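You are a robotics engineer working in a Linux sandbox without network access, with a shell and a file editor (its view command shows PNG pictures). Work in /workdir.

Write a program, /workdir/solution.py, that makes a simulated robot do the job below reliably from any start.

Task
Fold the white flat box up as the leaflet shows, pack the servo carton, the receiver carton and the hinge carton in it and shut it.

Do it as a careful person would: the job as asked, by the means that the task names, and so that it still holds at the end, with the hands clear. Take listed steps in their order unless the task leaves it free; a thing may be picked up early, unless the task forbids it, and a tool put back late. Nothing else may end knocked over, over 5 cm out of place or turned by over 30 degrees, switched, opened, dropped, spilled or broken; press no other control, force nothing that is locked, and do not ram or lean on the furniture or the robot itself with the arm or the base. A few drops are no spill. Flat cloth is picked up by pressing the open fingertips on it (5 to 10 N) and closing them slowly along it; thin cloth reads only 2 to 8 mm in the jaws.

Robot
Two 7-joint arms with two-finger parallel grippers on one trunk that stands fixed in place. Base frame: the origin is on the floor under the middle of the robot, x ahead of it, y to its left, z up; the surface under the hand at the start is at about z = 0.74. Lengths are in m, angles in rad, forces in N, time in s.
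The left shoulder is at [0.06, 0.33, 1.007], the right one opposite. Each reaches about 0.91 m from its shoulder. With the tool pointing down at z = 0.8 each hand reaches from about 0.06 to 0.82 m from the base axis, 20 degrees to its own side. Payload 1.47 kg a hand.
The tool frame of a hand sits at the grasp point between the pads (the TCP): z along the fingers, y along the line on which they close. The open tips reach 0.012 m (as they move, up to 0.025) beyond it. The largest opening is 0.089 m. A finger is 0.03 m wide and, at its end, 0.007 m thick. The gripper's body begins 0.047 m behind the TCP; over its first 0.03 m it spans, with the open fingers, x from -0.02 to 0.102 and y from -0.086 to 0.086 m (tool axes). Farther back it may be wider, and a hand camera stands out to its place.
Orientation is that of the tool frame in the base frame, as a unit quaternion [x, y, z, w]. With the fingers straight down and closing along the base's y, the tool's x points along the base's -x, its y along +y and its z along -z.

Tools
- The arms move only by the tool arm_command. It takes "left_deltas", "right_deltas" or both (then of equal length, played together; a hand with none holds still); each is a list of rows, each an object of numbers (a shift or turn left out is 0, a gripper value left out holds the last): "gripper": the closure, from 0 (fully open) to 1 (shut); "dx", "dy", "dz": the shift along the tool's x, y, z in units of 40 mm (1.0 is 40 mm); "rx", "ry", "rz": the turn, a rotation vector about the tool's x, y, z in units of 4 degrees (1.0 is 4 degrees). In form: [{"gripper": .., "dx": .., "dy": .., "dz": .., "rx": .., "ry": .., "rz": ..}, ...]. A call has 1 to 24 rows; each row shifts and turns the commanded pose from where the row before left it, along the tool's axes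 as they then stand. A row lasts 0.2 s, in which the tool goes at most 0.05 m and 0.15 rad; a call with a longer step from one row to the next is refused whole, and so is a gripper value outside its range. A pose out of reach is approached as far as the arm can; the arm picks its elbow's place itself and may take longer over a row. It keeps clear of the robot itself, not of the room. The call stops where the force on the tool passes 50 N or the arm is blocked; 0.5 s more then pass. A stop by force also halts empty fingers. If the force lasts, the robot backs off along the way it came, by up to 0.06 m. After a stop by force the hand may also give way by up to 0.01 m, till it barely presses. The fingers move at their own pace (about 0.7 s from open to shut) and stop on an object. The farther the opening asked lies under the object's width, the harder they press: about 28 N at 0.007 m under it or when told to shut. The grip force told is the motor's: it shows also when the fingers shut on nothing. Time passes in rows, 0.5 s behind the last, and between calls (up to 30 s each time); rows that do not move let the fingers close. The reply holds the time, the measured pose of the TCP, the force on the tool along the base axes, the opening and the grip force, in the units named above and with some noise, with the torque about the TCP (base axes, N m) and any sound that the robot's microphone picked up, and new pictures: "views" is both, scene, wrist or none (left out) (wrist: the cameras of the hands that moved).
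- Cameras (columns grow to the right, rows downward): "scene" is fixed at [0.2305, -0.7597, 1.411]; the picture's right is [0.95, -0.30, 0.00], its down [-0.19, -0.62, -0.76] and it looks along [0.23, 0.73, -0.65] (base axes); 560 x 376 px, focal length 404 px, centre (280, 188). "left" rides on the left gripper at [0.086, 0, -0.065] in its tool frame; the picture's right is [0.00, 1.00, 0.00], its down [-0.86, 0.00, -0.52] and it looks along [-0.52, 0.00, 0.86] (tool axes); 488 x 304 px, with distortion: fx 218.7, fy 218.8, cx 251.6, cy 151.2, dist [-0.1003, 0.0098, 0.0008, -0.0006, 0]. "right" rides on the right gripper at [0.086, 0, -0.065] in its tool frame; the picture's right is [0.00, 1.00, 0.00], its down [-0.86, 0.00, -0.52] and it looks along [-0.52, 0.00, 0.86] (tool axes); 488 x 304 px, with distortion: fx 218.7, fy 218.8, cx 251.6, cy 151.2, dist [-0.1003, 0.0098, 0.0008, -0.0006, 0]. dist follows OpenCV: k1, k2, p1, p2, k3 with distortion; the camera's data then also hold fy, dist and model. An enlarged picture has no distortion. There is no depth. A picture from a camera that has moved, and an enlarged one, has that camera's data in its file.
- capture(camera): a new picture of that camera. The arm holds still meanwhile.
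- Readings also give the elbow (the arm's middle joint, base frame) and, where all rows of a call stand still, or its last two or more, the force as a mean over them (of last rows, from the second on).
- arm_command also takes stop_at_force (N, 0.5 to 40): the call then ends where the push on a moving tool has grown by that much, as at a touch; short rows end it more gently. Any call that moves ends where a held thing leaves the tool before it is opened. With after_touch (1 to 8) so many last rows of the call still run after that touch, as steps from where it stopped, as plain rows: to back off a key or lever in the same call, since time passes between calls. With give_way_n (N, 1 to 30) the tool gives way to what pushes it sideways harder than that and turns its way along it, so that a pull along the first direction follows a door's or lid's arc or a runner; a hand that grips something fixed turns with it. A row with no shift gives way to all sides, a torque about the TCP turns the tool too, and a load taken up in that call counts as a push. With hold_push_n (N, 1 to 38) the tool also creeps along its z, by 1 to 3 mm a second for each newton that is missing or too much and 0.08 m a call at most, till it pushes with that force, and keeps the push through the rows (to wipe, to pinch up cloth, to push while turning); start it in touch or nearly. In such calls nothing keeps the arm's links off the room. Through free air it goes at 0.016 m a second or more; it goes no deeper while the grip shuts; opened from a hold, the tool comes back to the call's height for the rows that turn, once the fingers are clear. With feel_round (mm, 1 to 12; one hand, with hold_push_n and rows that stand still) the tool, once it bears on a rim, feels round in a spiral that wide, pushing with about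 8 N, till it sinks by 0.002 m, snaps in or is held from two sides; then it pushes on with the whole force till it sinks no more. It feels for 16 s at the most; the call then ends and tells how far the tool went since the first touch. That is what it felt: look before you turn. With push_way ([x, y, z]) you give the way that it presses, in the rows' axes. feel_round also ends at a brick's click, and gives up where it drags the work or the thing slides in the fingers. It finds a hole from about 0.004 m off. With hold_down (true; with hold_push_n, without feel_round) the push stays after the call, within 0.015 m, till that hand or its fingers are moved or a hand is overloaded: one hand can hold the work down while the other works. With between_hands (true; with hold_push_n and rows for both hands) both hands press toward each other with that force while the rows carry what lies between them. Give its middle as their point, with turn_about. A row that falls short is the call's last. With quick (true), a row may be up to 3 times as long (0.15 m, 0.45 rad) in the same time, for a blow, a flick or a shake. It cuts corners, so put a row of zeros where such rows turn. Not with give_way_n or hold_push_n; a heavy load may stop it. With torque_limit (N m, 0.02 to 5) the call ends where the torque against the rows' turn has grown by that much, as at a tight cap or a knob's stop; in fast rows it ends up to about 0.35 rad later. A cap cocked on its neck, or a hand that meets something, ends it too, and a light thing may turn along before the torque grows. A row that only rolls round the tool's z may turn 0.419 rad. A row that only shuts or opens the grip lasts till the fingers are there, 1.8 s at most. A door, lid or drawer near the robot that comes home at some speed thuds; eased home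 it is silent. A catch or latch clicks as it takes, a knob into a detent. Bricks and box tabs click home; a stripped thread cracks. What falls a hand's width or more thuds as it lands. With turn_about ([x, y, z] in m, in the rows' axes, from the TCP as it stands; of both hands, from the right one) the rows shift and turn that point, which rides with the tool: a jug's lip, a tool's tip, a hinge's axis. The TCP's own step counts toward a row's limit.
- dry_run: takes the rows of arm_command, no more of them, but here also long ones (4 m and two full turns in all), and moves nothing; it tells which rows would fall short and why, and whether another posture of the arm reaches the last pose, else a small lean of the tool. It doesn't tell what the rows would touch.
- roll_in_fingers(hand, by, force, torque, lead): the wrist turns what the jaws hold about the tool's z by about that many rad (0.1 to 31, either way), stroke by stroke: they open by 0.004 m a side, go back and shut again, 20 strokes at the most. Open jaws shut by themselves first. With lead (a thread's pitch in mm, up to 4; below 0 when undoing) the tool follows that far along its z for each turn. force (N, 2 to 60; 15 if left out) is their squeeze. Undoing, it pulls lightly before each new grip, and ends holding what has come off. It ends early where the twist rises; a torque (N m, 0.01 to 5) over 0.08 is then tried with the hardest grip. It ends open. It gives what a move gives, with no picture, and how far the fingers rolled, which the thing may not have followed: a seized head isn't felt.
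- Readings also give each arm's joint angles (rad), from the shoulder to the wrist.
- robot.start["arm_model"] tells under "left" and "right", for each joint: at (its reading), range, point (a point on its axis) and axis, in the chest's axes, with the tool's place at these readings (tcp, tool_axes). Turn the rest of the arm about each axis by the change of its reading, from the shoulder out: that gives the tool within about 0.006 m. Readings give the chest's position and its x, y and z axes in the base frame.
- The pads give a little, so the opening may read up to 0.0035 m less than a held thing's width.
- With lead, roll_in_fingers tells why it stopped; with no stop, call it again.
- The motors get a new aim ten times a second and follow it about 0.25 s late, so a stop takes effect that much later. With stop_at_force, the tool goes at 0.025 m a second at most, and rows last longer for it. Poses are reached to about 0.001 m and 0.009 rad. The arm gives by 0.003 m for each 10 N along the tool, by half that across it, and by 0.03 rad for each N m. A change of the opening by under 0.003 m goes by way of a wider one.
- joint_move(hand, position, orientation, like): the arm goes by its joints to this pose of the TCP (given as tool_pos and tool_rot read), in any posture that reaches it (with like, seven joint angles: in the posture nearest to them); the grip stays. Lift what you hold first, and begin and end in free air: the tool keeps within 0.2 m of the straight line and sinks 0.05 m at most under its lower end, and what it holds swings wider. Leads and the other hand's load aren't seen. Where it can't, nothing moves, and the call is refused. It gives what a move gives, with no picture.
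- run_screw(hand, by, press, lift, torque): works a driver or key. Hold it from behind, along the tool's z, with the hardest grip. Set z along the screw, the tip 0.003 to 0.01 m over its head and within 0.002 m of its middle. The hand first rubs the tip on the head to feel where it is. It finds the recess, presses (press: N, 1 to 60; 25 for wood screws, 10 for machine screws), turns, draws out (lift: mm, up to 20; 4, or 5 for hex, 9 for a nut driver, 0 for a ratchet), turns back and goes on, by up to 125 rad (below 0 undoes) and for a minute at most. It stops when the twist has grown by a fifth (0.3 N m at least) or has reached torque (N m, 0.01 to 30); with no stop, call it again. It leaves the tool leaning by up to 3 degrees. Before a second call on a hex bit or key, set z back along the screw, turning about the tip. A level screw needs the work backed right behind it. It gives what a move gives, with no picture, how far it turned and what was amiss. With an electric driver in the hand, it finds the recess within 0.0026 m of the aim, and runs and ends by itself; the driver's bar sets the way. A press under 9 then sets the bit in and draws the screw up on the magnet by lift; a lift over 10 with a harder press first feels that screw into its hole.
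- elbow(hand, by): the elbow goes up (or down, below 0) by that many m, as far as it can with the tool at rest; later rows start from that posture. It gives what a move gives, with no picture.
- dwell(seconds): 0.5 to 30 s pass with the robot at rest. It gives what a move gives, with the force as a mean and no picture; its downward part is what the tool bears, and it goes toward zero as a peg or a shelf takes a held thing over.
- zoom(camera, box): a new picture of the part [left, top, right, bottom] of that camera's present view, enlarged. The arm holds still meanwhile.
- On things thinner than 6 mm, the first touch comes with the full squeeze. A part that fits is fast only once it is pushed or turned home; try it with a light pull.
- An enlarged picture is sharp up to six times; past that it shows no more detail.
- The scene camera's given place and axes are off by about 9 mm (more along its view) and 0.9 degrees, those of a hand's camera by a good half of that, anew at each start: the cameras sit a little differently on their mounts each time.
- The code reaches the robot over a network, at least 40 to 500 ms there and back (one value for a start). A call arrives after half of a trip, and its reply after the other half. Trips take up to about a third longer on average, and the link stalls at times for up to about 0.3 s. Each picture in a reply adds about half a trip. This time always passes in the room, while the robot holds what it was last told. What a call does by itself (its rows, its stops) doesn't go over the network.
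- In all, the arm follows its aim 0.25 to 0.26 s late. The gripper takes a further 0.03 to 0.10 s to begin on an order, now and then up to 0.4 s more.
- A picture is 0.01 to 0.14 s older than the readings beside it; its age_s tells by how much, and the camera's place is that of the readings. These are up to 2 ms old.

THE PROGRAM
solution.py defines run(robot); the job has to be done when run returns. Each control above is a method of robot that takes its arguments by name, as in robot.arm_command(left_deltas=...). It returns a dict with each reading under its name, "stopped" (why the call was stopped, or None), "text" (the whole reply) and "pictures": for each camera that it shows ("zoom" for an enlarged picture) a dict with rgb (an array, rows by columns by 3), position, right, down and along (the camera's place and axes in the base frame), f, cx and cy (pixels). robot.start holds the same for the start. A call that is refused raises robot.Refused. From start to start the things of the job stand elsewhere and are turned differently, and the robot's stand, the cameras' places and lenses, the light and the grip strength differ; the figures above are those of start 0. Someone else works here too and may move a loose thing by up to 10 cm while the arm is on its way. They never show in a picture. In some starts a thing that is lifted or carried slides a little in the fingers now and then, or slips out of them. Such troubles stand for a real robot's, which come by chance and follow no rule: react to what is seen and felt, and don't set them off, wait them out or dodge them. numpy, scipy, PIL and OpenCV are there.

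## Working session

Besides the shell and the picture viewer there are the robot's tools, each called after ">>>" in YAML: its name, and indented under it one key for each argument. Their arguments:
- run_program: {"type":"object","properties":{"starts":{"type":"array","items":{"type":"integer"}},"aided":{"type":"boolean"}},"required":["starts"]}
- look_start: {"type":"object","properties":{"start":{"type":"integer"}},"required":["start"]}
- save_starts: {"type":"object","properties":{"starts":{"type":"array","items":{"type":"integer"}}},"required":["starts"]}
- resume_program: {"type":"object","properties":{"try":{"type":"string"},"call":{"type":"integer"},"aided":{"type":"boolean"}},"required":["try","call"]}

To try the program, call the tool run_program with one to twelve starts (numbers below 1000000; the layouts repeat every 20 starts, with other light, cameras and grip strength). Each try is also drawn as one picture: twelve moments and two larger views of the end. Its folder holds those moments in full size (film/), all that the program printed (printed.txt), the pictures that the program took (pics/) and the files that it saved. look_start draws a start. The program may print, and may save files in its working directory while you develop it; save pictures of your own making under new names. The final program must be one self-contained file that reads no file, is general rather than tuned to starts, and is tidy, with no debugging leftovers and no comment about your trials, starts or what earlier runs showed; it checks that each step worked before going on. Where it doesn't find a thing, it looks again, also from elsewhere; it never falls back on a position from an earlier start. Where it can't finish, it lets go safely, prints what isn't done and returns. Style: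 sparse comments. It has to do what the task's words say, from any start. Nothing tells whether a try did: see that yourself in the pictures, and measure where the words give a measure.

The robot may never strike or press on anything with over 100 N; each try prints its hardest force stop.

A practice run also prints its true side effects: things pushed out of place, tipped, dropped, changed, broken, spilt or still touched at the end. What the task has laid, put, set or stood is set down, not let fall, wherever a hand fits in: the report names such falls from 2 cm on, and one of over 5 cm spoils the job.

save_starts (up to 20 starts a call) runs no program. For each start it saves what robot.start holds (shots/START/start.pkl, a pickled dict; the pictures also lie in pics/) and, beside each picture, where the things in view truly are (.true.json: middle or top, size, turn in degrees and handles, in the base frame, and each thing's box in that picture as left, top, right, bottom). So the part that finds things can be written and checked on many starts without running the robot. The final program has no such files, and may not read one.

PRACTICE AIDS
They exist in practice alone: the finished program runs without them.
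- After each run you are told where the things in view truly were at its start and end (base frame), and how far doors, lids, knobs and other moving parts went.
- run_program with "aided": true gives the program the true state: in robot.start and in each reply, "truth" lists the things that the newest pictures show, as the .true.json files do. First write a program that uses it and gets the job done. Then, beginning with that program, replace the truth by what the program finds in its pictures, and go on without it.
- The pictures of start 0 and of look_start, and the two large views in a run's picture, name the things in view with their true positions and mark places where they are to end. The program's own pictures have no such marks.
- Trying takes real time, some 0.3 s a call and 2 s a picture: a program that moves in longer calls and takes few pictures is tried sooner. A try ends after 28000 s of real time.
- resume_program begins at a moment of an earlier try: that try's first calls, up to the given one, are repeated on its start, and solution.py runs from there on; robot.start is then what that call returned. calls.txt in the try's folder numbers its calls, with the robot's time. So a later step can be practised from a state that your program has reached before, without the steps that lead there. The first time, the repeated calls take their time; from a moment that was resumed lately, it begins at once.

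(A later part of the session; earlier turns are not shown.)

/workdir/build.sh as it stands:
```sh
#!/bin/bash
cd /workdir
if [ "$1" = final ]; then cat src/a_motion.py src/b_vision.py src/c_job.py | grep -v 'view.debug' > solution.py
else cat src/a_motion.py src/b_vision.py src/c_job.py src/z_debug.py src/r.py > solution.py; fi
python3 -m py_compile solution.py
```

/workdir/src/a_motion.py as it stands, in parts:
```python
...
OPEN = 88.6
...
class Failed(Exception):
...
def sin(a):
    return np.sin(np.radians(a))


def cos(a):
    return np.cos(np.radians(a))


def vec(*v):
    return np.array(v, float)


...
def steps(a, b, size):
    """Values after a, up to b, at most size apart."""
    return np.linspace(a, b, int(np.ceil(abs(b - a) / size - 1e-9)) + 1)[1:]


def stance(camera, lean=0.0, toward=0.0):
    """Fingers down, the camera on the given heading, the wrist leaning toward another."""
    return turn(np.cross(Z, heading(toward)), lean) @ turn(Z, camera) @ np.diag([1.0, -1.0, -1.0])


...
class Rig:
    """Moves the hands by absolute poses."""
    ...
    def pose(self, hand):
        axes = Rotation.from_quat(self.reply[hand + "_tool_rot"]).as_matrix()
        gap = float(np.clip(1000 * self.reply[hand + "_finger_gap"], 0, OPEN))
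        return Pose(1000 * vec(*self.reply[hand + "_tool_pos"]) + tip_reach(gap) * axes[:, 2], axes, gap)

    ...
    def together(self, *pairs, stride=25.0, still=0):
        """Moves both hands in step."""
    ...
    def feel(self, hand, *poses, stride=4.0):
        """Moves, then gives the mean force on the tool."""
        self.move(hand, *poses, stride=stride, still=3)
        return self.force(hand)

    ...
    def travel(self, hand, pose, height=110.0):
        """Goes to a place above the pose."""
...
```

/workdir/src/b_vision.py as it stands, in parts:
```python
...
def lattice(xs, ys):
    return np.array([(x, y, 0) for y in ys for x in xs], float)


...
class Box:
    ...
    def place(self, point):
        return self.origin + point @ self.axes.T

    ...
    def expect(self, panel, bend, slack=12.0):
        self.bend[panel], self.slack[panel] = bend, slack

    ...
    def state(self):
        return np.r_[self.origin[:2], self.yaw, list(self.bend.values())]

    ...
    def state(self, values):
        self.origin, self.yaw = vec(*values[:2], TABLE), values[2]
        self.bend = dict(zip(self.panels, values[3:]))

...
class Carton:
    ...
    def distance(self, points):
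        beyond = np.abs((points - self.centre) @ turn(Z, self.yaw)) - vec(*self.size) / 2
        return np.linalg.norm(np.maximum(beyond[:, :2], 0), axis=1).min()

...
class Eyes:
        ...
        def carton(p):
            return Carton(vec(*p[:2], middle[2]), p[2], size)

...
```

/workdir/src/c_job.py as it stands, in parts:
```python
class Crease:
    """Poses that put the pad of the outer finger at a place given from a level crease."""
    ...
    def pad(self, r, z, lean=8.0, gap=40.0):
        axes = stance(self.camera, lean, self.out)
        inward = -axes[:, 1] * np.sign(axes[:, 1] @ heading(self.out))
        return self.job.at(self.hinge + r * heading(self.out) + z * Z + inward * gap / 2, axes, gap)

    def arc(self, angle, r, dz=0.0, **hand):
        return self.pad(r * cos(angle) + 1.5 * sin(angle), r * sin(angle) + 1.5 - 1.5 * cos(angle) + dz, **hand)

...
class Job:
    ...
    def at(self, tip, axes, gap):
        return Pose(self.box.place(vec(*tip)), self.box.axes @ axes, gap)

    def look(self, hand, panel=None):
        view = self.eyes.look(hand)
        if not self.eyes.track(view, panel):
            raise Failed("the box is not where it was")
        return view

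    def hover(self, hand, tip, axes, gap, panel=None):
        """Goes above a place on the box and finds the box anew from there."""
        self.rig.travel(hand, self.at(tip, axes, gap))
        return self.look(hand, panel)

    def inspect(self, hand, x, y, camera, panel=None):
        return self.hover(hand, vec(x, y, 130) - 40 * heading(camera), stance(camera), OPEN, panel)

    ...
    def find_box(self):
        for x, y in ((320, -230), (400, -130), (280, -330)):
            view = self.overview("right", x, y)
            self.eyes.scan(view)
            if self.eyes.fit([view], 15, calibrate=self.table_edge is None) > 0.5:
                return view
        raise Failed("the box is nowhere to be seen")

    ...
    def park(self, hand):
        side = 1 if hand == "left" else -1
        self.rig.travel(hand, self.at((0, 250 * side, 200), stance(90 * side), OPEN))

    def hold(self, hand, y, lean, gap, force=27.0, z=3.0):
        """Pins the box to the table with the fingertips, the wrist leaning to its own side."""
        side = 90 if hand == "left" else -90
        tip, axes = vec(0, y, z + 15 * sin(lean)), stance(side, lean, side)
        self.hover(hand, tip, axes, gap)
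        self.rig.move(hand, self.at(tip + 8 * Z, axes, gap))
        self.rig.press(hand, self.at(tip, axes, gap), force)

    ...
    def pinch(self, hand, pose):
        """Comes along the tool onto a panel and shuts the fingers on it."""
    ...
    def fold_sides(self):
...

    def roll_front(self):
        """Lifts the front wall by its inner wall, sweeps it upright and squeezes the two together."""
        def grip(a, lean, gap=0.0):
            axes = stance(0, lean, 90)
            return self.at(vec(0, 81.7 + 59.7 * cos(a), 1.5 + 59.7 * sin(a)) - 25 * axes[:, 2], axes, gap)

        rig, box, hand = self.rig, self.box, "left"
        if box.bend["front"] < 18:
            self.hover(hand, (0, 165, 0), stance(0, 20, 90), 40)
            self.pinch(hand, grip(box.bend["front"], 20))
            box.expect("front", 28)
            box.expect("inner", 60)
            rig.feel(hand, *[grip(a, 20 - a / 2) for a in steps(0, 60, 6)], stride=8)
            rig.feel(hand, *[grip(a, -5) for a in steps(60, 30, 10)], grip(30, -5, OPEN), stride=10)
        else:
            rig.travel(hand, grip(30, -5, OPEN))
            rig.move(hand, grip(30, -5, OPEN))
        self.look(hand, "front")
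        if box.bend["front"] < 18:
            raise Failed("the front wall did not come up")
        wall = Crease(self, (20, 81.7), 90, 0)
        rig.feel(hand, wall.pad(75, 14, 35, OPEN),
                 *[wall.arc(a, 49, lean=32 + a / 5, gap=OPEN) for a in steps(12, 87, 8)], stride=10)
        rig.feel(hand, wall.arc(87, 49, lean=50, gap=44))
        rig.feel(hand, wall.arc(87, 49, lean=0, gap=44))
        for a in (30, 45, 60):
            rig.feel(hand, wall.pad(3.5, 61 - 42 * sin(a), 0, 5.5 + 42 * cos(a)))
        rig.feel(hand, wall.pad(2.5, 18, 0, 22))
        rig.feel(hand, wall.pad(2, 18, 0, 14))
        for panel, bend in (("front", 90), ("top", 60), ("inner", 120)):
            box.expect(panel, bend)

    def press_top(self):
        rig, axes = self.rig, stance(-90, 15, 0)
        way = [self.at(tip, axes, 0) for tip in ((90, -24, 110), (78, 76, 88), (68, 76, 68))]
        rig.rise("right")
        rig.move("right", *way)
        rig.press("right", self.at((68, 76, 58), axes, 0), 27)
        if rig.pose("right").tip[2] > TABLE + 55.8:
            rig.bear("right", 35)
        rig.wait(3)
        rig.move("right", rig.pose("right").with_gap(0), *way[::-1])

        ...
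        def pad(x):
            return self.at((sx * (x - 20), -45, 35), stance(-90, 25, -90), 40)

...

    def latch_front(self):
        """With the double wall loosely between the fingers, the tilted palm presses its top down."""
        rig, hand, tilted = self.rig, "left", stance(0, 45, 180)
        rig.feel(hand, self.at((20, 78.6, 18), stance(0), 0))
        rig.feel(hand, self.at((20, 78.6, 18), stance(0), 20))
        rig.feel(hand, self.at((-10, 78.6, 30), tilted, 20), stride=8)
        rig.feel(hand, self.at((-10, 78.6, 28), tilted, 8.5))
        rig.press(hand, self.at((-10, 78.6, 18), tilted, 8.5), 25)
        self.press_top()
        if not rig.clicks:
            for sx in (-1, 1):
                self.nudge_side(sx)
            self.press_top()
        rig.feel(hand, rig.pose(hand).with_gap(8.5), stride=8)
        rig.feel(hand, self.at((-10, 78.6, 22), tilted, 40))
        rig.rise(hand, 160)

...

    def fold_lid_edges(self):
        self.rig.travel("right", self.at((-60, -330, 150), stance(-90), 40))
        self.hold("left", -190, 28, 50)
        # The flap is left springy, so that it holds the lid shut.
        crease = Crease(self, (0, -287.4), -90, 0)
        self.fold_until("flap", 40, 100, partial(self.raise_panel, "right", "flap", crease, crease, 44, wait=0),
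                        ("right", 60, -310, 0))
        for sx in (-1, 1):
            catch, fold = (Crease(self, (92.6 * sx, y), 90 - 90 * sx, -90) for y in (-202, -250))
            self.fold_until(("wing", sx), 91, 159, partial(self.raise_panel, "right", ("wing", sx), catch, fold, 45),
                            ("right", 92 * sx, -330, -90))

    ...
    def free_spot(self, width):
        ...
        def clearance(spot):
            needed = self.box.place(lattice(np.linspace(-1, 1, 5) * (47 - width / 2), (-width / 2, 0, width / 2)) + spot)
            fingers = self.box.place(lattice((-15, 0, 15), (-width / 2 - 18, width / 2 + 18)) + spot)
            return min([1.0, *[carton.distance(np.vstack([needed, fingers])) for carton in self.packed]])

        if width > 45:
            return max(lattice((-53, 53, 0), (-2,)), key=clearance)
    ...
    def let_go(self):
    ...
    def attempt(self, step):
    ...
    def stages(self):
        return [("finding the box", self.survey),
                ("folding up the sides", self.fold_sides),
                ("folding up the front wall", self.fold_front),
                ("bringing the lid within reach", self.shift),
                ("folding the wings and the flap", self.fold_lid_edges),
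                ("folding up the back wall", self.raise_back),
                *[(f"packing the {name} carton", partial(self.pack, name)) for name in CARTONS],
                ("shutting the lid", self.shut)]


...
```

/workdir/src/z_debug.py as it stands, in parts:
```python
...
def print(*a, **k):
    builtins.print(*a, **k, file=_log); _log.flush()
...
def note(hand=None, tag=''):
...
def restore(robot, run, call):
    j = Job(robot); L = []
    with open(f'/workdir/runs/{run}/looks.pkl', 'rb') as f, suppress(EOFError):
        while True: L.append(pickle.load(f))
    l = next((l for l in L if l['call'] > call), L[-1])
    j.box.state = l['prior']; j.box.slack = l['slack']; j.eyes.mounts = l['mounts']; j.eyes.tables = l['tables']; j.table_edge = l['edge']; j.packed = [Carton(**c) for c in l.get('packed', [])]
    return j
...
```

View /workdir/my/m.png

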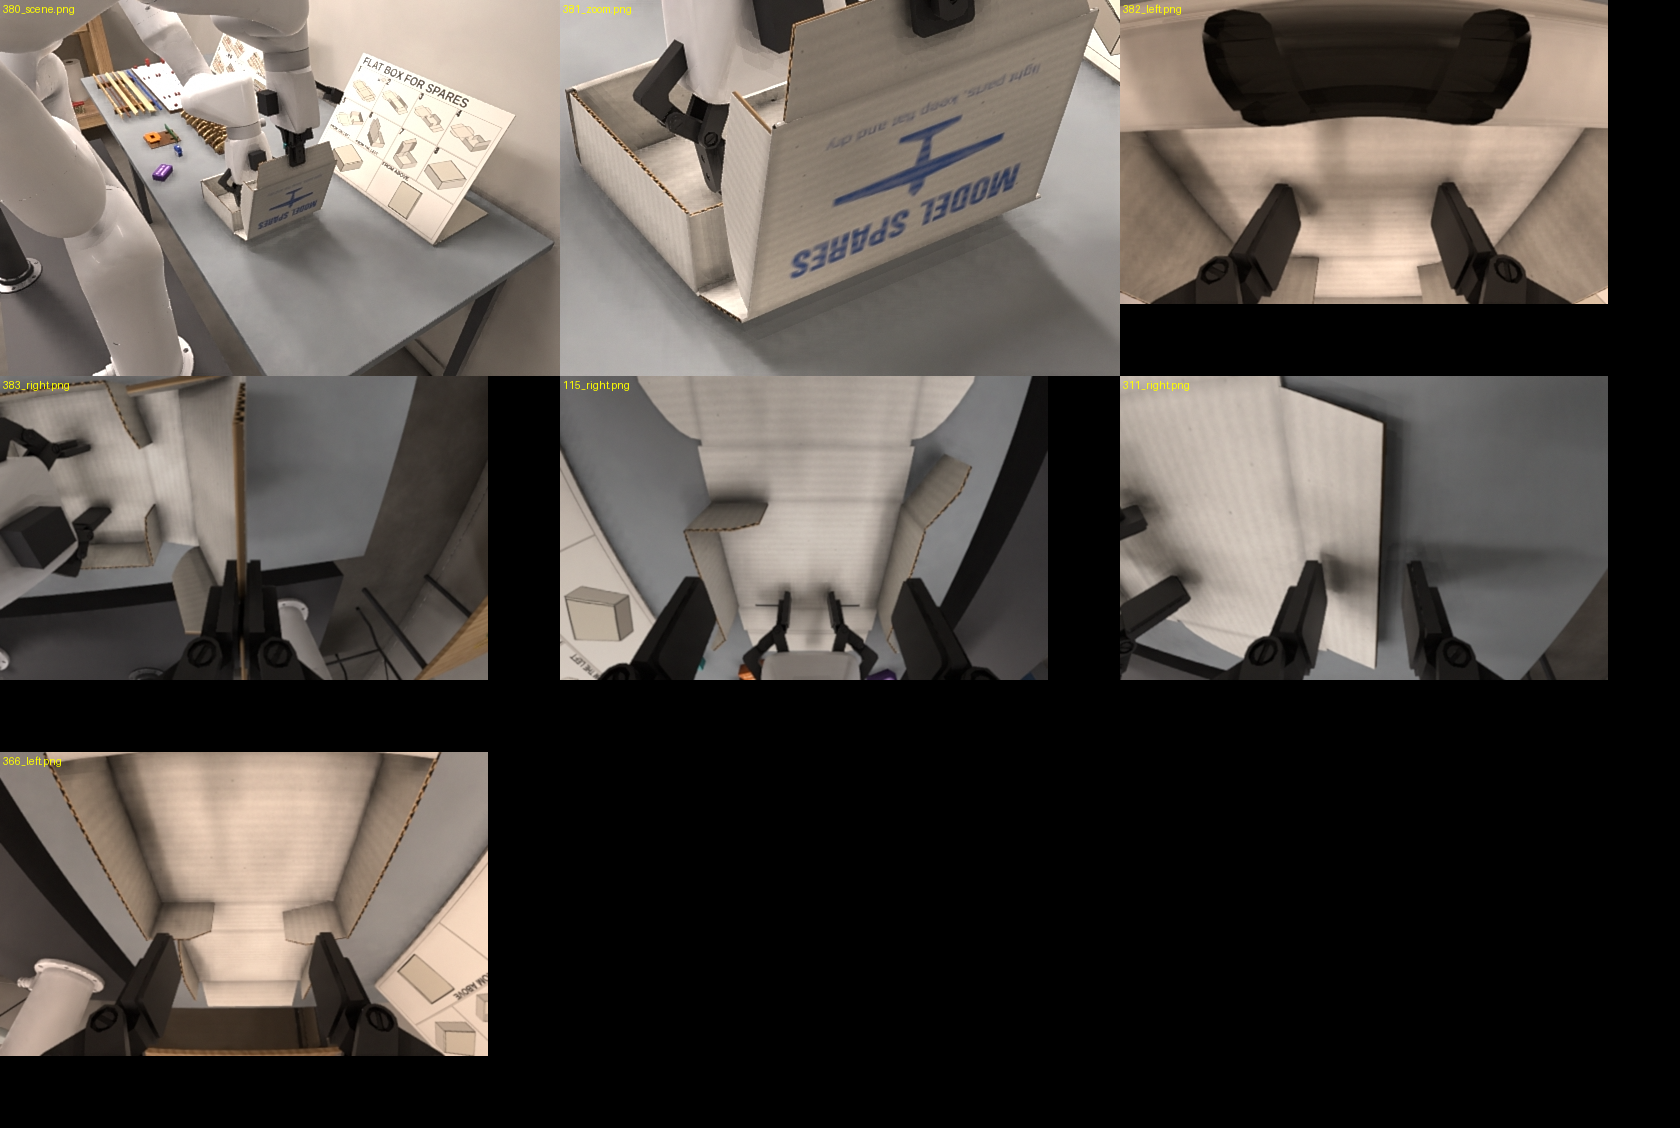

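```bash
cd /workdir && for r in runs/055_* runs/051_start0 runs/058_*; do echo == $r; grep "press_top\|latch_front:\(7\|13\)\|click" $r/log.txt | tail -8 | sed 's/press_top//; s/latch_front//' | cut -c1-100; done
```

```text
== runs/055_start20
[174] :7  l (-9.8,79.2,20.8) g10 F(-2.3,0.3,15.0) iw=120 wt=58
[175] :7  l (-9.9,79.2,19.9) g10 F(1.1,-2.4,22.0) iw=119 wt=60
   NOTE 178 ['heard: click, click']
[178] :5  r (67.7,75.8,57.2) g0 F(-1.4,-1.2,7.6) bw=-1 iw=100 ls=89 rs=89 wt=80 tilt=1
[179] :5  r (67.8,75.4,56.1) g0 F(-0.7,-1.2,20.8) iw=94 wt=87
[180] :5  r (67.8,75.6,56.0) g0 F(-0.5,-1.8,25.1) iw=92 wt=88
[181] :7  r (67.8,75.4,55.5) g0 F(-0.6,0.4,35.0) iw=90 wt=91
[184] :13  l (-8.9,81.6,16.7) g10 F(-1.0,-0.2,3.6) bw=0 iw=89 wt=92 box=495,-140,0 tilt=0
== runs/055_start23
[174] :7  l (-8.6,80.5,19.8) g10 F(-2.1,-0.4,19.6) iw=119 wt=60
[175] :7  l (-8.7,80.3,19.5) g10 F(0.6,-0.2,20.7) iw=118 wt=61
[176] :7  l (-8.6,80.2,18.8) g10 F(0.9,-1.1,24.7) iw=112 wt=66
   NOTE 177 ['heard: click, click']
[179] :5  r (67.9,75.9,57.1) g0 F(-0.8,-0.3,5.2) bw=-1 iw=100 ls=89 rs=89 wt=81 tilt=1
[180] :5  r (67.8,75.7,56.2) g0 F(1.5,0.5,16.5) iw=94 wt=87
[181] :5  r (67.8,75.8,55.7) g0 F(0.3,-0.9,25.5) iw=90 wt=90
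[184] :13  l (-8.3,82.4,16.6) g10 F(-0.8,-1.1,4.3) iw=89 wt=91 box=492,-61,0
== runs/055_start26
[176] :7  l (-9.2,79.0,21.4) g11 F(-1.0,0.0,15.8) iw=121 ls=89 wt=56
[177] :7  l (-9.3,79.2,20.2) g11 F(1.3,-1.8,23.2) iw=120 wt=58
   NOTE 180 ['heard: click, click']
[180] :5  r (68.5,76.2,57.0) g0 F(-0.5,0.4,10.9) bw=-1 iw=99 rs=89 wt=81 box=490,-118,-1 tilt=1
[181] :5  r (68.5,76.2,56.2) g0 F(-1.3,-0.9,18.0) iw=96 wt=85
[182] :5  r (68.5,76.1,55.9) g0 F(-0.5,0.0,23.3) iw=93 wt=88
[183] :5  r (68.5,76.1,55.7) g0 F(-0.0,-0.6,24.5) iw=91 wt=89 box=490,-117,-1
[186] :13  l (-9.4,80.3,17.1) g10 F(-0.4,0.2,1.5) bw=0 iw=90 wt=90 box=491,-117,-1 tilt=0
== runs/055_start27
[175] :7  l (-8.0,81.1,20.7) g10 F(-0.2,1.1,13.1) iw=120 wt=58
[176] :7  l (-8.3,81.1,19.6) g10 F(3.1,-1.6,21.2) iw=119 wt=59
[177] :7  l (-8.4,81.3,18.8) g10 F(-0.1,0.2,25.1) iw=113 wt=66
   NOTE 179 ['heard: click, click']
[180] :5  r (66.9,75.2,57.1) g0 F(-0.5,0.6,6.7) bw=-1 iw=99 ls=89 rs=89 wt=81 box=445,-197,1 tilt=1
[181] :5  r (67.1,75.0,55.9) g0 F(0.2,-0.0,21.2) iw=92 wt=89
[182] :5  r (67.1,75.0,55.6) g0 F(-2.0,-0.3,28.8) iw=90 wt=91
[185] :13  l (-7.3,83.8,16.7) g10 F(0.3,0.4,1.9) bw=0 iw=89 box=446,-194,1 tilt=0
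== runs/055_start32
[193] :7  l (-12.2,80.2,19.2) g10 F(-0.8,0.9,20.6) iw=116 wt=63
[194] :7  l (-12.2,80.3,19.0) g10 F(0.6,-0.2,22.4) iw=114 wt=65
   NOTE 197 ['heard: click, click']
[197] :5  r (69.1,77.2,56.8) g0 F(-1.4,-0.3,9.8) bw=-1 iw=99 ls=89 rs=89 wt=81 box=407,-126,1 tilt=1
[198] :5  r (69.0,76.9,56.1) g0 F(-1.3,0.2,18.9) iw=94 wt=86
[199] :5  r (68.9,76.6,55.9) g0 F(-0.7,1.7,24.3) iw=92 wt=89 tilt=0
[200] :7  r (69.0,77.0,55.5) g0 F(-0.1,-0.2,33.9) iw=89 wt=91 box=407,-125,1 tilt=1
[203] :13  l (-12.1,77.5,17.3) g10 F(-0.1,1.5,4.2) iw=88 ls=90 rs=90 wt=93 box=406,-128,0 tilt=0
== runs/055_start39
[174] :7  l (-9.3,80.2,20.4) g10 F(-1.8,2.0,18.6) iw=120 ls=89 wt=58
[175] :7  l (-9.4,80.3,20.1) g10 F(1.7,-0.4,21.1) iw=119 wt=60
[176] :7  l (-9.7,80.3,19.1) g10 F(-0.3,-0.1,26.4) iw=114 wt=65
   NOTE 178 ['heard: click, click']
[179] :5  r (66.3,76.8,57.0) g0 F(-2.6,-1.2,9.6) bw=-1 iw=99 rs=89 wt=81 box=442,-92,0 tilt=1
[180] :5  r (66.0,76.4,56.1) g0 F(1.0,1.4,18.7) iw=93 wt=87
[181] :5  r (66.0,76.5,55.7) g0 F(-0.9,0.9,25.6) iw=90 wt=90
[184] :13  l (-9.6,81.7,17.0) g10 F(-0.5,-0.2,1.4) rbe=87 wt=91 box=443,-91,0
== runs/051_start0
[174] :7  l (-9.2,79.0,21.3) g10 F(-1.3,0.7,14.4) iw=121 wt=57
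[175] :7  l (-9.4,79.2,20.4) g10 F(2.7,-1.9,21.2) iw=120 wt=59
[176] :7  l (-9.3,79.5,19.9) g9 F(-0.2,0.1,26.2) iw=118 wt=61
[179] :5  r (67.9,76.0,58.0) g0 F(-2.5,-1.8,12.2) bw=-1 iw=110 wt=70 tilt=1
[180] :5  r (67.9,75.8,57.4) g0 F(1.5,0.9,15.9) iw=106 wt=75
   NOTE 181 ['heard: click, click']
[181] :5  r (67.7,75.6,56.6) g0 F(0.8,-1.0,26.3) iw=99 wt=82 box=494,-144,0
[183] :13  l (-9.2,78.7,18.9) g10 F(-0.2,0.1,-0.1) iw=98 box=495,-145,0 tilt=0
== runs/058_start141
[185] :7  l (-11.0,78.1,20.3) g11 F(-1.7,0.3,18.6) 
[186] :7  l (-11.1,78.3,19.9) g11 F(1.5,-1.5,20.9) 
[187] :7  l (-11.3,78.4,18.8) g10 F(-0.5,0.2,25.7) 
   NOTE 189 ['heard: click, click']
[190] :5  r (68.2,76.0,57.2) g0 F(0.3,-0.6,7.6) 
[191] :5  r (68.2,75.9,56.0) g0 F(-2.0,-0.9,21.5) 
[192] :5  r (68.2,75.8,55.7) g0 F(-0.6,0.5,26.4) 
[195] :13  l (-10.2,79.2,16.7) g10 F(-0.4,0.2,2.4) 
== runs/058_start242
[181] :7  l (-9.7,79.7,20.4) g11 F(1.5,-1.1,20.8) 
[182] :7  l (-9.9,79.8,19.8) g10 F(0.7,-0.4,25.6) 
[185] :5  r (67.0,76.0,58.3) g0 F(1.5,1.2,6.9) 
   NOTE 186 ['heard: click, click']
[186] :5  r (66.9,75.8,56.6) g0 F(-0.5,-0.3,22.7) 
[187] :5  r (67.0,75.8,56.4) g0 F(-2.2,-0.7,26.2) 
[188] :7  r (67.2,75.5,56.0) g0 F(-4.2,-1.0,36.0) 
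[191] :13  l (-11.2,81.8,16.1) g10 F(-0.7,-0.6,2.9) 
== runs/058_start344
[175] :7  l (-9.4,78.5,20.7) g11 F(-0.1,-0.2,11.7) 
[176] :7  l (-9.8,78.9,19.6) g10 F(-0.6,0.8,22.2) 
   NOTE 179 ['heard: click, click']
[179] :5  r (67.3,77.6,56.9) g0 F(-1.1,0.3,10.2) 
[180] :5  r (67.2,77.4,56.2) g0 F(-3.0,-0.1,22.4) 
[181] :5  r (67.3,77.4,56.1) g0 F(-1.9,-0.2,24.6) 
[182] :7  r (67.2,77.4,55.7) g0 F(-1.1,-0.8,32.6) 
[185] :13  l (-9.2,79.4,16.7) g10 F(-0.5,0.3,1.4) 
== runs/058_start445
[181] :5  r (66.9,76.7,57.9) g0 F(-3.7,-0.9,14.0) 
   NOTE 182 ['heard: click, click']
[182] :5  r (67.1,76.5,56.6) g0 F(-1.2,-0.5,19.6) 
[183] :5  r (67.0,76.4,56.5) g0 F(-1.5,-0.3,23.6) 
[184] :5  r (67.1,76.2,56.2) g0 F(-1.6,-0.1,26.3) 
[185] :7  r (67.0,76.4,55.9) g0 F(-0.6,0.1,30.9) 
[186] :7  r (67.0,76.4,55.7) g0 F(0.2,-0.2,34.2) 
[189] :13  l (-11.7,81.7,16.4) g10 F(0.2,-1.2,3.6) 
== runs/058_start548
[223] :5  r (66.2,75.9,59.5) g0 F(-3.8,-0.8,15.6) 
[224] :5  r (66.3,76.0,59.2) g0 F(-3.4,-0.8,22.8) 
[225] :5  r (66.3,75.4,58.0) g0 F(0.5,-1.1,23.3) 
   NOTE 226 ['heard: click, click']
[226] :5  r (66.2,75.0,56.7) g0 F(-0.5,-1.1,25.9) 
[227] :7  r (66.1,74.6,56.1) g0 F(1.2,0.2,30.4) 
[228] :7  r (66.0,74.5,55.8) g0 F(-0.8,-0.7,35.1) 
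[231] :13  l (-11.0,77.2,17.5) g10 F(-0.3,0.4,0.1) 
== runs/058_start650
[197] :7  l (-9.9,79.1,19.9) g10 F(-0.7,-0.1,23.9) 
   NOTE 200 ['heard: click, click']
[200] :5  r (69.0,76.3,56.9) g0 F(-0.5,-1.0,9.6) 
[201] :5  r (68.9,75.7,56.2) g0 F(0.1,-0.8,18.8) 
[202] :5  r (68.9,75.7,55.9) g0 F(-0.2,-0.9,24.0) 
[203] :5  r (68.8,75.6,55.8) g0 F(0.9,0.4,26.1) 
[204] :7  r (68.8,75.5,55.6) g0 F(1.3,0.6,32.6) 
[207] :13  l (-9.8,79.8,17.1) g10 F(-0.6,-0.1,4.1) 
```

```bash
cd /workdir && cat > my/sub.py <<'E'
def sub(p,*pairs):
    s=open(p).read()
    for a,b in pairs:
        assert s.count(a)==1,(s.count(a),a)
        s=s.replace(a,b)
    open(p,'w').write(s)
def between(p,a,b,new):
    s=open(p).read(); i=s.index(a); j=s.index(b,i); open(p,'w').write(s[:i]+new+s[j:])
E
python3 - <<'E'
exec(open('my/sub.py').read())
between('src/c_job.py','    def roll_front(self):','    def press_top(self):','''    def roll_front(self):
        """Lifts the front wall by its inner wall, sweeps it upright and squeezes the two together."""
        def grip(a, lean, gap=0.0):
            axes = stance(0, lean, 90)
            return self.at(vec(0, 81.7 + 59.7 * cos(a), 1.5 + 59.7 * sin(a)) - 25 * axes[:, 2], axes, gap)

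        def sweep(a, r=49):
            return wall.arc(a, r, lean=32 + a / 5, gap=OPEN)

        rig, box, hand, wall = self.rig, self.box, "left", Crease(self, (20, 81.7), 90, 0)
        if box.bend["front"] < 18:
            self.hover(hand, (0, 165, 0), stance(0, 20, 90), 40)
            self.pinch(hand, grip(box.bend["front"], 20))
            box.expect("front", 28)
            box.expect("inner", 60)
            rig.feel(hand, *[grip(a, 20 - a / 2) for a in steps(0, 60, 6)], stride=8)
            rig.feel(hand, *[grip(a, -5) for a in steps(60, 30, 10)], grip(30, -5, OPEN), stride=10)
            self.look(hand, "front")
        else:
            self.inspect(hand, 60, 150, 0, "front")
        if box.bend["front"] < 18:
            raise Failed("the front wall did not come up")
        start = max(12, box.bend["front"] - 20)
        for panel, bend in (("front", 50), ("top", 5), ("inner", 70)):
            box.expect(panel, bend)
        rig.feel(hand, sweep(start, 76), *map(sweep, steps(start, 87, 8)), stride=10)
        for lean in (50, 0):
            rig.feel(hand, wall.arc(87, 49, lean=lean, gap=43))
        for r, z, gap in (3.5, 40, 43), (3.5, 31, 35), (3.5, 25, 26.5), (2.5, 18, 22), (2, 18, 14):
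            rig.feel(hand, wall.pad(r, z, 0, gap))
            if rig.pose(hand).gap > 48:
                raise Failed("the inner wall is wedged between the fingers")
        for panel, bend in (("front", 90), ("top", 60), ("inner", 120)):
            box.expect(panel, bend)

''')
sub('src/c_job.py',('''    def fold_lid_edges(self):
''','''    def check_back_ears(self):
        """An ear that stands out over the back wall would keep it from rising."""
        box, ears = self.box, [("ear", sx, -1) for sx in (-1, 1)]
        for ear in ears:
            box.expect(ear, box.bend[ear])
        self.park("left")
        self.inspect("right", 0, -130, -90)
        if min(box.bend[ear] for ear in ears) < 84:
            self.fold_sides()

    def fold_lid_edges(self):
'''),
('''                ("folding the wings and the flap"''','''                ("checking the back ears", self.check_back_ears),
                ("folding the wings and the flap"'''),
('''            needed = self.box.place(lattice(np.linspace(-1, 1, 5) * (47 - width / 2), (-width / 2, 0, width / 2)) + spot)
            fingers = self.box.place(lattice((-15, 0, 15), (-width / 2 - 18, width / 2 + 18)) + spot)
            return min([1.0, *[carton.distance(np.vstack([needed, fingers])) for carton in self.packed]])

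''','''            return min([1.0, *[carton.distance(self.box.place(needed + spot)) for carton in self.packed]])

        needed = np.vstack([lattice(np.linspace(-1, 1, 5) * (47 - width / 2), (-width / 2, 0, width / 2)),
                            lattice((-15, 0, 15), (-width / 2 - 18, width / 2 + 18))])
'''))
E
cat >> src/z_debug.py <<'E'
_rows = Rig.rows
def _rows2(self, hand, poses):
    last = self.aim[hand]
    for p in poses:
        if 0.05 < abs(p.gap - last.gap) < 3.2: note(None, f'SMALLGAP {last.gap:.1f}->{p.gap:.1f}')
        last = p
    return _rows(self, hand, poses)
Rig.rows = _rows2
E
cat > src/r.py <<'E'
def run(robot):
    j = restore(robot, '058_start548', 158); r = j.rig.robot; b = j.box
    b.state = np.r_[403.5, -119.4, 0.6, b.state[3:]]
    for panel, bend in (("front", 50), ("top", 5), ("inner", 70)): b.expect(panel, bend)
    j.let_go(); j.find_box()
    for name, step in j.stages()[2:5]: j.attempt(step); builtins.print(name, r.n, _seen)
    # push a back ear out, to try the check
    j.park('right'); j.hold('left', 45, 22, 50)
    way = [j.at((55, y, z), stance(0), 0) for y, z in ((-62, 110), (-62, 25), (-92, 25))]
    j.rig.travel('right', way[0]); j.rig.feel('right', *way, stride=8); j.rig.feel('right', *way[::-1], stride=8); builtins.print('pushed', _seen)
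    for name, step in j.stages()[4:7]: j.attempt(step); builtins.print(name, r.n, _seen)
E
./build.sh
```

```text
(no output)
```

>>> resume_program:
  try: "058_start548"
  call: 163
  aided: true

```text
start 548: the program ran to its end; ended at 712 s after 184 calls; force stops 0; side effects: none; picture: runs/060_start548/film.png
truly, at the start (base frame, m): white flat box middle [0.4, -0.097, 0.741], turned 169.0 degrees; servo carton middle [0.497, 0.142, 0.75], turned 27.0 degrees; white flat box inside top [0.4, -0.099, 0.743], turned 169.0 degrees; receiver carton middle [0.613, 0.105, 0.749], turned 91.0 degrees; hinge carton middle [0.256, 0.183, 0.749], turned -137.0 degrees; wing rib middle [0.491, 0.26, 0.761], turned -90.0 degrees; wing rib middle [0.485, 0.288, 0.761], turned -90.0 degrees; wing rib middle [0.483, 0.232, 0.761], turned -90.0 degrees; wing rib middle [0.49, 0.316, 0.761], turned -90.0 degrees; wing rib middle [0.488, 0.204, 0.761], turned -90.0 degrees; wing rib middle [0.482, 0.344, 0.761], turned -90.0 degrees; wing rib middle [0.486, 0.372, 0.761], turned -90.0 degrees; rib holder middle [0.482, 0.33, 0.747], turned -90.0 degrees; wing rib middle [0.492, 0.4, 0.761], turned -90.0 degrees; aileron servo middle [0.327, 0.255, 0.756], turned -82.0 degrees; white flat box left side middle [0.521, -0.121, 0.741], turned to 0.0 degrees (shut 90.0, open 0.0)
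truly, at the end (base frame, m): white flat box middle [0.399, -0.022, 0.741], turned -180.0 degrees; servo carton middle [0.497, 0.142, 0.75], turned 27.0 degrees; white flat box inside top [0.399, -0.023, 0.743], turned -180.0 degrees; receiver carton middle [0.613, 0.105, 0.749], turned 91.0 degrees; hinge carton middle [0.256, 0.183, 0.749], turned -137.0 degrees; white flat box lid flap middle [0.399, -0.263, 0.895], turned to 47.2 degrees (shut 90.0, open 0.0); white flat box wall top middle [0.399, 0.057, 0.795], turned to 87.4 degrees (shut 90.0, open 0.0); white flat box right back ear middle [0.331, -0.101, 0.768], turned to 88.6 degrees (shut 90.0, open 0.0); white flat box left back ear middle [0.465, -0.101, 0.767], turned to 88.0 degrees (shut 90.0, open 0.0); white flat box back wall middle [0.399, -0.124, 0.759], turned to 39.6 degrees (shut 90.0, open 0.0); white flat box right side middle [0.302, -0.022, 0.768], turned to 89.2 degrees (shut 90.0, open 0.0); white flat box left side middle [0.495, -0.022, 0.768], turned to 91.3 degrees (shut 90.0, open 0.0); white flat box inner wall middle [0.399, 0.053, 0.769], turned to 91.8 degrees (shut 90.0, open 0.0); white flat box front wall middle [0.399, 0.06, 0.768], turned to 89.5 degrees (shut 90.0, open 0.0); white flat box lid middle [0.399, -0.203, 0.824], turned to 0.0 degrees (shut 90.0, open 0.0); white flat box left front ear middle [0.465, 0.057, 0.767], turned to 89.6 degrees (shut 90.0, open 0.0)
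truly, parts that move: white flat box left side turns from 90 (shut) to 0 (open) degrees: 0 at the start, 0 to 159.1 on the way, 91.3 at the end; white flat box front wall turns from 90 (shut) to 0 (open) degrees: -0 at the start, -0.1 to 90.6 on the way, 89.5 at the end; white flat box left front ear turns from 90 (shut) to 0 (open) degrees: -0 at the start, -72.1 to 150.2 on the way, 89.6 at the end; white flat box back wall turns from 90 (shut) to 0 (open) degrees: -0 at the start, -1.2 to 90.5 on the way, 39.6 at the end; white flat box wall top turns from 90 (shut) to 0 (open) degrees: -0 at the start, -0 to 91.1 on the way, 87.4 at the end; white flat box left back ear turns from 90 (shut) to 0 (open) degrees: 0 at the start, -72 to 152.9 on the way, 88 at the end; white flat box right front ear turns from 90 (shut) to 0 (open) degrees: -0 at the start, -59.5 to 153.6 on the way, 89.6 at the end; white flat box inner wall turns from 90 (shut) to 0 (open) degrees: -0 at the start, -0 to 131.3 on the way, 91.8 at the end
folding up the front wall 56 {'bw': '0', 'fw': '90', 'iw': '90', 'lbe': '88', 'lfe': '90', 'ls': '89', 'l': '0', 'rbe': '88', 'rfe': '90', 'rs': '89', 'wt': '90', 'box': '403,-121,0', 'tilt': '0', 'rlw': '0', 'llw': '0'}
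bringing the lid within reach 72 {'bw': '0', 'fw': '90', 'iw': '91', 'lbe': '88', 'lfe': '90', 'ls': '89', 'l': '0', 'rbe': '88', 'rfe': '90', 'rs': '89', 'wt': '88', 'box': '398,-31,0', 'tilt': '0', 'rlw': '0', 'llw': '0', 'lf': '0'}
checking the back ears 75 {'bw': '0', 'fw': '90', 'iw': '91', 'lbe': '88', 'lfe': '90', 'ls': '89', 'l': '0', 'rbe': '88', 'rfe': '90', 'rs': '89', 'wt': '88', 'box': '398,-31,0', 'tilt': '0', 'rlw': '0', 'llw': '0', 'lf': '0'}
pushed {'bw': '0', 'fw': '90', 'iw': '91', 'lbe': '87', 'lfe': '90', 'ls': '91', 'l': '0', 'rbe': '88', 'rfe': '90', 'rs': '89', 'wt': '88', 'box': '399,-26,0', 'tilt': '0', 'rlw': '0', 'llw': '0', 'lf': '0'}
checking the back ears 92 {'bw': '0', 'fw': '90', 'iw': '91', 'lbe': '87', 'lfe': '90', 'ls': '91', 'l': '0', 'rbe': '88', 'rfe': '90', 'rs': '89', 'wt': '88', 'box': '398,-25,0', 'tilt': '0', 'rlw': '0', 'llw': '0', 'lf': '0'}
folding the wings and the flap 157 {'bw': '0', 'fw': '90', 'iw': '92', 'lbe': '87', 'lfe': '90', 'ls': '91', 'l': '0', 'rbe': '88', 'rfe': '90', 'rs': '89', 'wt': '88', 'box': '398,-24,0', 'tilt': '0', 'rlw': '97', 'llw': '97', 'lf': '56'}
folding up the back wall 184 {'bw': '40', 'fw': '90', 'iw': '92', 'lbe': '88', 'lfe': '90', 'ls': '91', 'l': '0', 'rbe': '89', 'rfe': '90', 'rs': '89', 'wt': '87', 'box': '399,-22,0', 'tilt': '0', 'rlw': '97', 'llw': '97', 'lf': '47'}
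```

```bash
cd /workdir && grep "SMALLGAP\|roll_front\|check_back" runs/060_start548/log.txt | cut -c1-150; cat > src/r.py <<'E'
def run(robot):
    j = restore(robot, '060_start548', 75); r = j.rig.robot; b = j.box
    j.park('right'); j.hold('left', 45, 22, 50)
    for sx, x1, y1 in (1, 62, -112), (-1, 72, -116):
        way = [j.at((sx * x, y, z), stance(0), 0) for x, y, z in ((55, -62, 110), (55, -62, 20), (55, -92, 20), (x1, y1, 20))]
        j.rig.travel('right', way[0]); j.rig.feel('right', *way, stride=8); j.rig.feel('right', *way[::-1], stride=8)
    r.capture(camera='right'); note(); builtins.print('pushed', _seen)
    for name, step in j.stages()[4:7]: j.attempt(step); builtins.print(name, r.n, _seen)
E
./build.sh
```

```text
[5] let_go:9 SMALLGAP 77.0->76.8 fw=47 iw=67 lbe=88 lfe=86 ls=87 rbe=88 rfe=88 rs=87 wt=3 box=401,-122,0
   FIT fold_front/roll_front/inspect q0.90 [ 402.1 -121.9    0.4] err [0.1 0.1 0.4] fw~47(+0) ls~87(-0) rs~85(-2) lfe~86(-0) rfe~88(-0)
[22] roll_front:25  l (19.4,57.2,84.1) g89 F(0.2,2.1,0.7) fw=85 lfe=89 rfe=89
[23] roll_front:27  l (20.0,73.3,67.3) g43 F(0.6,1.6,0.6) fw=84 wt=4
[24] roll_front:27  l (19.6,64.1,50.9) g43 F(-0.1,0.6,1.3) fw=87 iw=100 wt=8
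[25] roll_front:29  l (19.4,64.1,40.4) g43 F(-0.7,-0.0,1.4) fw=86 iw=111 wt=10
[26] roll_front:29 SMALLGAP 35.7->35.0 fw=89 iw=118 lfe=90 rfe=90 wt=9
[26] roll_front:29 SMALLGAP 70.8->70.0 
[27] roll_front:29 SMALLGAP 36.0->35.0 fw=88 iw=121 lfe=89 rfe=89 wt=10
[27] roll_front:29 SMALLGAP 71.3->70.0 
[30] roll_front:29  l (20.8,66.7,33.3) g35 F(0.6,-0.5,3.0) iw=122
[31] roll_front:29 SMALLGAP 27.3->26.5 fw=90 iw=131 lfe=90 rfe=90 wt=12
[31] roll_front:29 SMALLGAP 70.4->70.0 
[33] roll_front:29  l (20.9,69.5,28.4) g26 F(0.5,-2.0,4.5) wt=14
[34] roll_front:29  l (21.0,70.7,25.1) g24 F(-2.5,1.9,13.3) iw=130 wt=22
[35] roll_front:29  l (21.1,73.4,21.9) g19 F(0.4,-3.0,6.5) iw=128 ls=88 rs=88 wt=34
   FIT check_back_ears/inspect q0.90 [398.5 -30.2  -0.3] err [ 0.5  0.8 -0.3] lbe~87(-1) rbe~88(-0)
   FIT check_back_ears/inspect q0.92 [396.9 -23.7  -0.1] err [-1.1  1.3 -0.1] lbe~85(-2) rbe~88(-0)
```

>>> resume_program:
  try: "060_start548"
  call: 238
  aided: true

```text
start 548: the program crashed; ended at 508 s after 11 calls; force stops 2, the hardest at 55 N; side effects: parcel is still touched; parcel inner is still touched; picture: runs/061_start548/film.png
truly, at the start (base frame, m): white flat box middle [0.4, -0.097, 0.741], turned 169.0 degrees; servo carton middle [0.497, 0.142, 0.75], turned 27.0 degrees; white flat box inside top [0.4, -0.099, 0.743], turned 169.0 degrees; receiver carton middle [0.613, 0.105, 0.749], turned 91.0 degrees; hinge carton middle [0.256, 0.183, 0.749], turned -137.0 degrees; wing rib middle [0.491, 0.26, 0.761], turned -90.0 degrees; wing rib middle [0.485, 0.288, 0.761], turned -90.0 degrees; wing rib middle [0.483, 0.232, 0.761], turned -90.0 degrees; wing rib middle [0.49, 0.316, 0.761], turned -90.0 degrees; wing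 rib middle [0.488, 0.204, 0.761], turned -90.0 degrees; wing rib middle [0.482, 0.344, 0.761], turned -90.0 degrees; wing rib middle [0.486, 0.372, 0.761], turned -90.0 degrees; rib holder middle [0.482, 0.33, 0.747], turned -90.0 degrees; wing rib middle [0.492, 0.4, 0.761], turned -90.0 degrees; aileron servo middle [0.327, 0.255, 0.756], turned -82.0 degrees; white flat box left side middle [0.521, -0.121, 0.741], turned to 0.0 degrees (shut 90.0, open 0.0)
truly, at the end (base frame, m): white flat box middle [0.394, -0.026, 0.741], turned -180.0 degrees; white flat box inside top [0.394, -0.028, 0.743], turned -180.0 degrees; hinge carton middle [0.256, 0.183, 0.749], turned -137.0 degrees; white flat box inner wall middle [0.394, 0.049, 0.769], turned to 97.9 degrees (shut 90.0, open 0.0); white flat box front wall middle [0.394, 0.056, 0.768], turned to 89.5 degrees (shut 90.0, open 0.0); white flat box wall top middle [0.394, 0.052, 0.795], turned to 81.2 degrees (shut 90.0, open 0.0); white flat box left back ear middle [0.461, -0.105, 0.767], turned to 88.1 degrees (shut 90.0, open 0.0); white flat box left side middle [0.49, -0.026, 0.768], turned to 91.5 degrees (shut 90.0, open 0.0); white flat box back wall middle [0.394, -0.134, 0.742], turned to 0.2 degrees (shut 90.0, open 0.0); white flat box right side middle [0.297, -0.026, 0.768], turned to 88.9 degrees (shut 90.0, open 0.0); white flat box right back ear middle [0.327, -0.106, 0.769], turned to 88.1 degrees (shut 90.0, open 0.0); white flat box lid middle [0.395, -0.237, 0.742], turned to -0.2 degrees (shut 90.0, open 0.0); white flat box left lid wing middle [0.507, -0.24, 0.742], turned to 0.0 degrees (shut 90.0, open 0.0); wing rib middle [0.488, 0.204, 0.761], turned -90.0 degrees; white flat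 box right lid wing middle [0.282, -0.241, 0.742], turned to 0.0 degrees (shut 90.0, open 0.0); aileron servo middle [0.327, 0.255, 0.756], turned -82.0 degrees
truly, parts that move: white flat box left side turns from 90 (shut) to 0 (open) degrees: 0 at the start, 0 to 91.5 on the way, 91.5 at the end; white flat box inner wall turns from 90 (shut) to 0 (open) degrees: 78.7 at the start, 66.6 to 132.5 on the way, 97.9 at the end; white flat box wall top turns from 90 (shut) to 0 (open) degrees: 3.1 at the start, 2.9 to 84.8 on the way, 81.2 at the end; white flat box front wall turns from 90 (shut) to 0 (open) degrees: 84.3 at the start, 46.8 to 90.6 on the way, 89.5 at the end; white flat box left front ear turns from 90 (shut) to 0 (open) degrees: 89 at the start, 86.3 to 90 on the way, 89.6 at the end; white flat box back wall turns from 90 (shut) to 0 (open) degrees: 0.1 at the start, -0.7 to 0.2 on the way, 0.2 at the end; white flat box right back ear turns from 90 (shut) to 0 (open) degrees: 88.4 at the start, 88.1 to 88.6 on the way, 88.1 at the end; white flat box left back ear turns from 90 (shut) to 0 (open) degrees: 87.9 at the start, 87.5 to 88.3 on the way, 88.1 at the end
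Traceback (most recent call last):
  File "solution.py", line 1448, in run
    j.rig.travel('right', way[0]); j.rig.feel('right', *way, stride=8); j.rig.feel('right', *way[::-1], stride=8)
                                   ~~~~~~~~~~^^^^^^^^^^^^^^^^^^^^^^^^^
  File "solution.py", line 1375, in _feel2
    F = _feel(self, hand, *a, **k); note(hand); return F
  File "solution.py", line 180, in feel
    self.move(hand, *poses, stride=stride, still=3)
    ~~~~~~~~~^^^^^^^^^^^^^^^^^^^^^^^^^^^^^^^^^^^^^^
  File "solution.py", line 167, in move
    self.play({hand: path + [path[-1]] * still})
    ~~~~~~~~~^^^^^^^^^^^^^^^^^^^^^^^^^^^^^^^^^^^
  File "solution.py", line 143, in play
    raise Failed(f"an arm was stopped: {stopped}")
<run_path>.Failed: an arm was stopped: stopped in row 15 (right hand): the force on the tool passed its limit at 52 N (the readings are from after the stop); the commanded pose is now the measured one
```

```bash
cd /workdir && grep "STAGE" runs/058_start344/log.txt | cut -c1-30 | head -5; cat > src/r.py <<'E'
def run(robot):
    j = restore(robot, '058_start344', CALL); r = j.rig.robot; b = j.box
    j.park('right'); j.hold("left", 83.2, 28, 0, 25, z=48.8)
    for sx, x1, y1 in (1, 62, -112), (-1, 72, -116):
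        way = [j.at((sx * x, y, z), stance(-90), 0) for x, y, z in ((55, -55, 110), (55, -55, 20), (55, -82, 20), (x1, y1 + 8, 20))]
        j.rig.travel('right', way[0]); j.rig.feel('right', *way, stride=8); j.rig.feel('right', *way[::-1], stride=8)
    r.capture(camera='right'); note(); builtins.print('pushed', _seen)
    for name, step in j.stages()[4:7]: j.attempt(step); builtins.print(name, r.n, _seen)
E
C=$(grep "STAGE" runs/058_start344/log.txt | sed -n 4p | sed 's/\[\([0-9]*\)\].*/\1/'); echo "CALL = $C" >> src/r.py; echo $C; ./build.sh
```

```text
[19] _att2:5 STAGE DONE 
[104] _att2:5 STAGE DONE 
[190] _att2:5 STAGE DONE 
[206] _att2:5 STAGE DONE 
[271] _att2:5 STAGE DONE 
206
```

>>> resume_program:
  try: "058_start344"
  call: 206
  aided: true

```text
start 344: the program ran to its end; ended at 771 s after 146 calls; force stops 0; side effects: none; picture: runs/062_start344/film.png
truly, at the start (base frame, m): white flat box middle [0.414, -0.258, 0.741], turned -174.0 degrees; servo carton middle [0.335, 0.062, 0.75], turned 119.0 degrees; white flat box inside top [0.414, -0.26, 0.743], turned -174.0 degrees; receiver carton middle [0.434, 0.014, 0.749], turned 90.0 degrees; hinge carton middle [0.27, -0.056, 0.749], turned 179.0 degrees; wing rib middle [0.488, 0.104, 0.761], turned -90.0 degrees; wing rib middle [0.483, 0.132, 0.761], turned -90.0 degrees; wing rib middle [0.491, 0.16, 0.761], turned -90.0 degrees; white flat box inner wall middle [0.396, -0.091, 0.741], turned to -0.0 degrees (shut 90.0, open 0.0); wing rib middle [0.485, 0.188, 0.761], turned -90.0 degrees; white flat box wall top middle [0.399, -0.121, 0.741], turned to -0.0 degrees (shut 90.0, open 0.0); white flat box left front ear middle [0.525, -0.138, 0.741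], turned to -0.0 degrees (shut 90.0, open 0.0); aileron servo middle [0.327, 0.155, 0.756], turned -82.0 degrees; wing rib middle [0.49, 0.216, 0.761], turned -90.0 degrees; white flat box front wall middle [0.402, -0.15, 0.741], turned to -0.0 degrees (shut 90.0, open 0.0); wing rib middle [0.482, 0.244, 0.761], turned -90.0 degrees
truly, at the end (base frame, m): white flat box middle [0.403, -0.201, 0.741], turned 180.0 degrees; servo carton middle [0.335, 0.062, 0.75], turned 119.0 degrees; white flat box inside top [0.403, -0.203, 0.743], turned 180.0 degrees; receiver carton middle [0.434, 0.014, 0.749], turned 90.0 degrees; hinge carton middle [0.334, -0.012, 0.749], turned 171.0 degrees; white flat box lid flap middle [0.401, -0.442, 0.895], turned to 48.1 degrees (shut 90.0, open 0.0); white flat box wall top middle [0.403, -0.123, 0.795], turned to 87.7 degrees (shut 90.0, open 0.0); white flat box right back ear middle [0.335, -0.279, 0.768], turned to 89.1 degrees (shut 90.0, open 0.0); white flat box left back ear middle [0.47, -0.282, 0.768], turned to 85.4 degrees (shut 90.0, open 0.0); white flat box back wall middle [0.402, -0.303, 0.759], turned to 39.8 degrees (shut 90.0, open 0.0); white flat box right side middle [0.306, -0.2, 0.768], turned to 89.1 degrees (shut 90.0, open 0.0); white flat box left side middle [0.5, -0.202, 0.768], turned to 89.2 degrees (shut 90.0, open 0.0); white flat box inner wall middle [0.403, -0.126, 0.769], turned to 91.6 degrees (shut 90.0, open 0.0); white flat box front wall middle [0.403, -0.119, 0.768], turned to 89.5 degrees (shut 90.0, open 0.0); white flat box lid middle [0.402, -0.382, 0.824], turned to -0.0 degrees (shut 90.0, open 0.0); white flat box left front ear middle [0.471, -0.123, 0.768], turned to 89.6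 degrees (shut 90.0, open 0.0)
truly, parts that move: white flat box inner wall turns from 90 (shut) to 0 (open) degrees: -0 at the start, -0 to 127.1 on the way, 91.6 at the end; white flat box wall top turns from 90 (shut) to 0 (open) degrees: -0 at the start, -0 to 91.4 on the way, 87.7 at the end; white flat box left front ear turns from 90 (shut) to 0 (open) degrees: -0 at the start, -72.3 to 150.1 on the way, 89.6 at the end; white flat box front wall turns from 90 (shut) to 0 (open) degrees: -0 at the start, -0.1 to 90.6 on the way, 89.5 at the end; white flat box back wall turns from 90 (shut) to 0 (open) degrees: -0 at the start, -1.4 to 90.5 on the way, 39.8 at the end; white flat box lid turns from 90 (shut) to 0 (open) degrees: 0 at the start, -0.3 to 12 on the way, -0 at the end; white flat box right side turns from 90 (shut) to 0 (open) degrees: 0 at the start, 0 to 155.1 on the way, 89.1 at the end; white flat box right front ear turns from 90 (shut) to 0 (open) degrees: -0 at the start, -59.3 to 153.8 on the way, 89.6 at the end
pushed {'bw': '-1', 'fw': '90', 'iw': '91', 'lbe': '54', 'lfe': '90', 'ls': '89', 'l': '0', 'rbe': '43', 'rfe': '90', 'rs': '89', 'wt': '88', 'box': '400,-206,0', 'tilt': '0', 'lf': '0', 'llw': '0', 'rlw': '0'}
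checking the back ears 52 {'bw': '0', 'fw': '90', 'iw': '91', 'lbe': '85', 'lfe': '90', 'ls': '89', 'l': '0', 'rbe': '89', 'rfe': '90', 'rs': '89', 'wt': '88', 'box': '401,-203,0', 'tilt': '0', 'lf': '0', 'llw': '0', 'rlw': '0'}
folding the wings and the flap 118 {'bw': '0', 'fw': '90', 'iw': '91', 'lbe': '85', 'lfe': '90', 'ls': '89', 'l': '0', 'rbe': '89', 'rfe': '90', 'rs': '89', 'wt': '88', 'box': '402,-202,-1', 'tilt': '0', 'lf': '56', 'llw': '97', 'rlw': '96'}
folding up the back wall 146 {'bw': '40', 'fw': '90', 'iw': '92', 'lbe': '85', 'lfe': '90', 'ls': '89', 'l': '0', 'rbe': '89', 'rfe': '90', 'rs': '89', 'wt': '88', 'box': '403,-201,0', 'tilt': '0', 'lf': '48', 'llw': '97', 'rlw': '96'}
```

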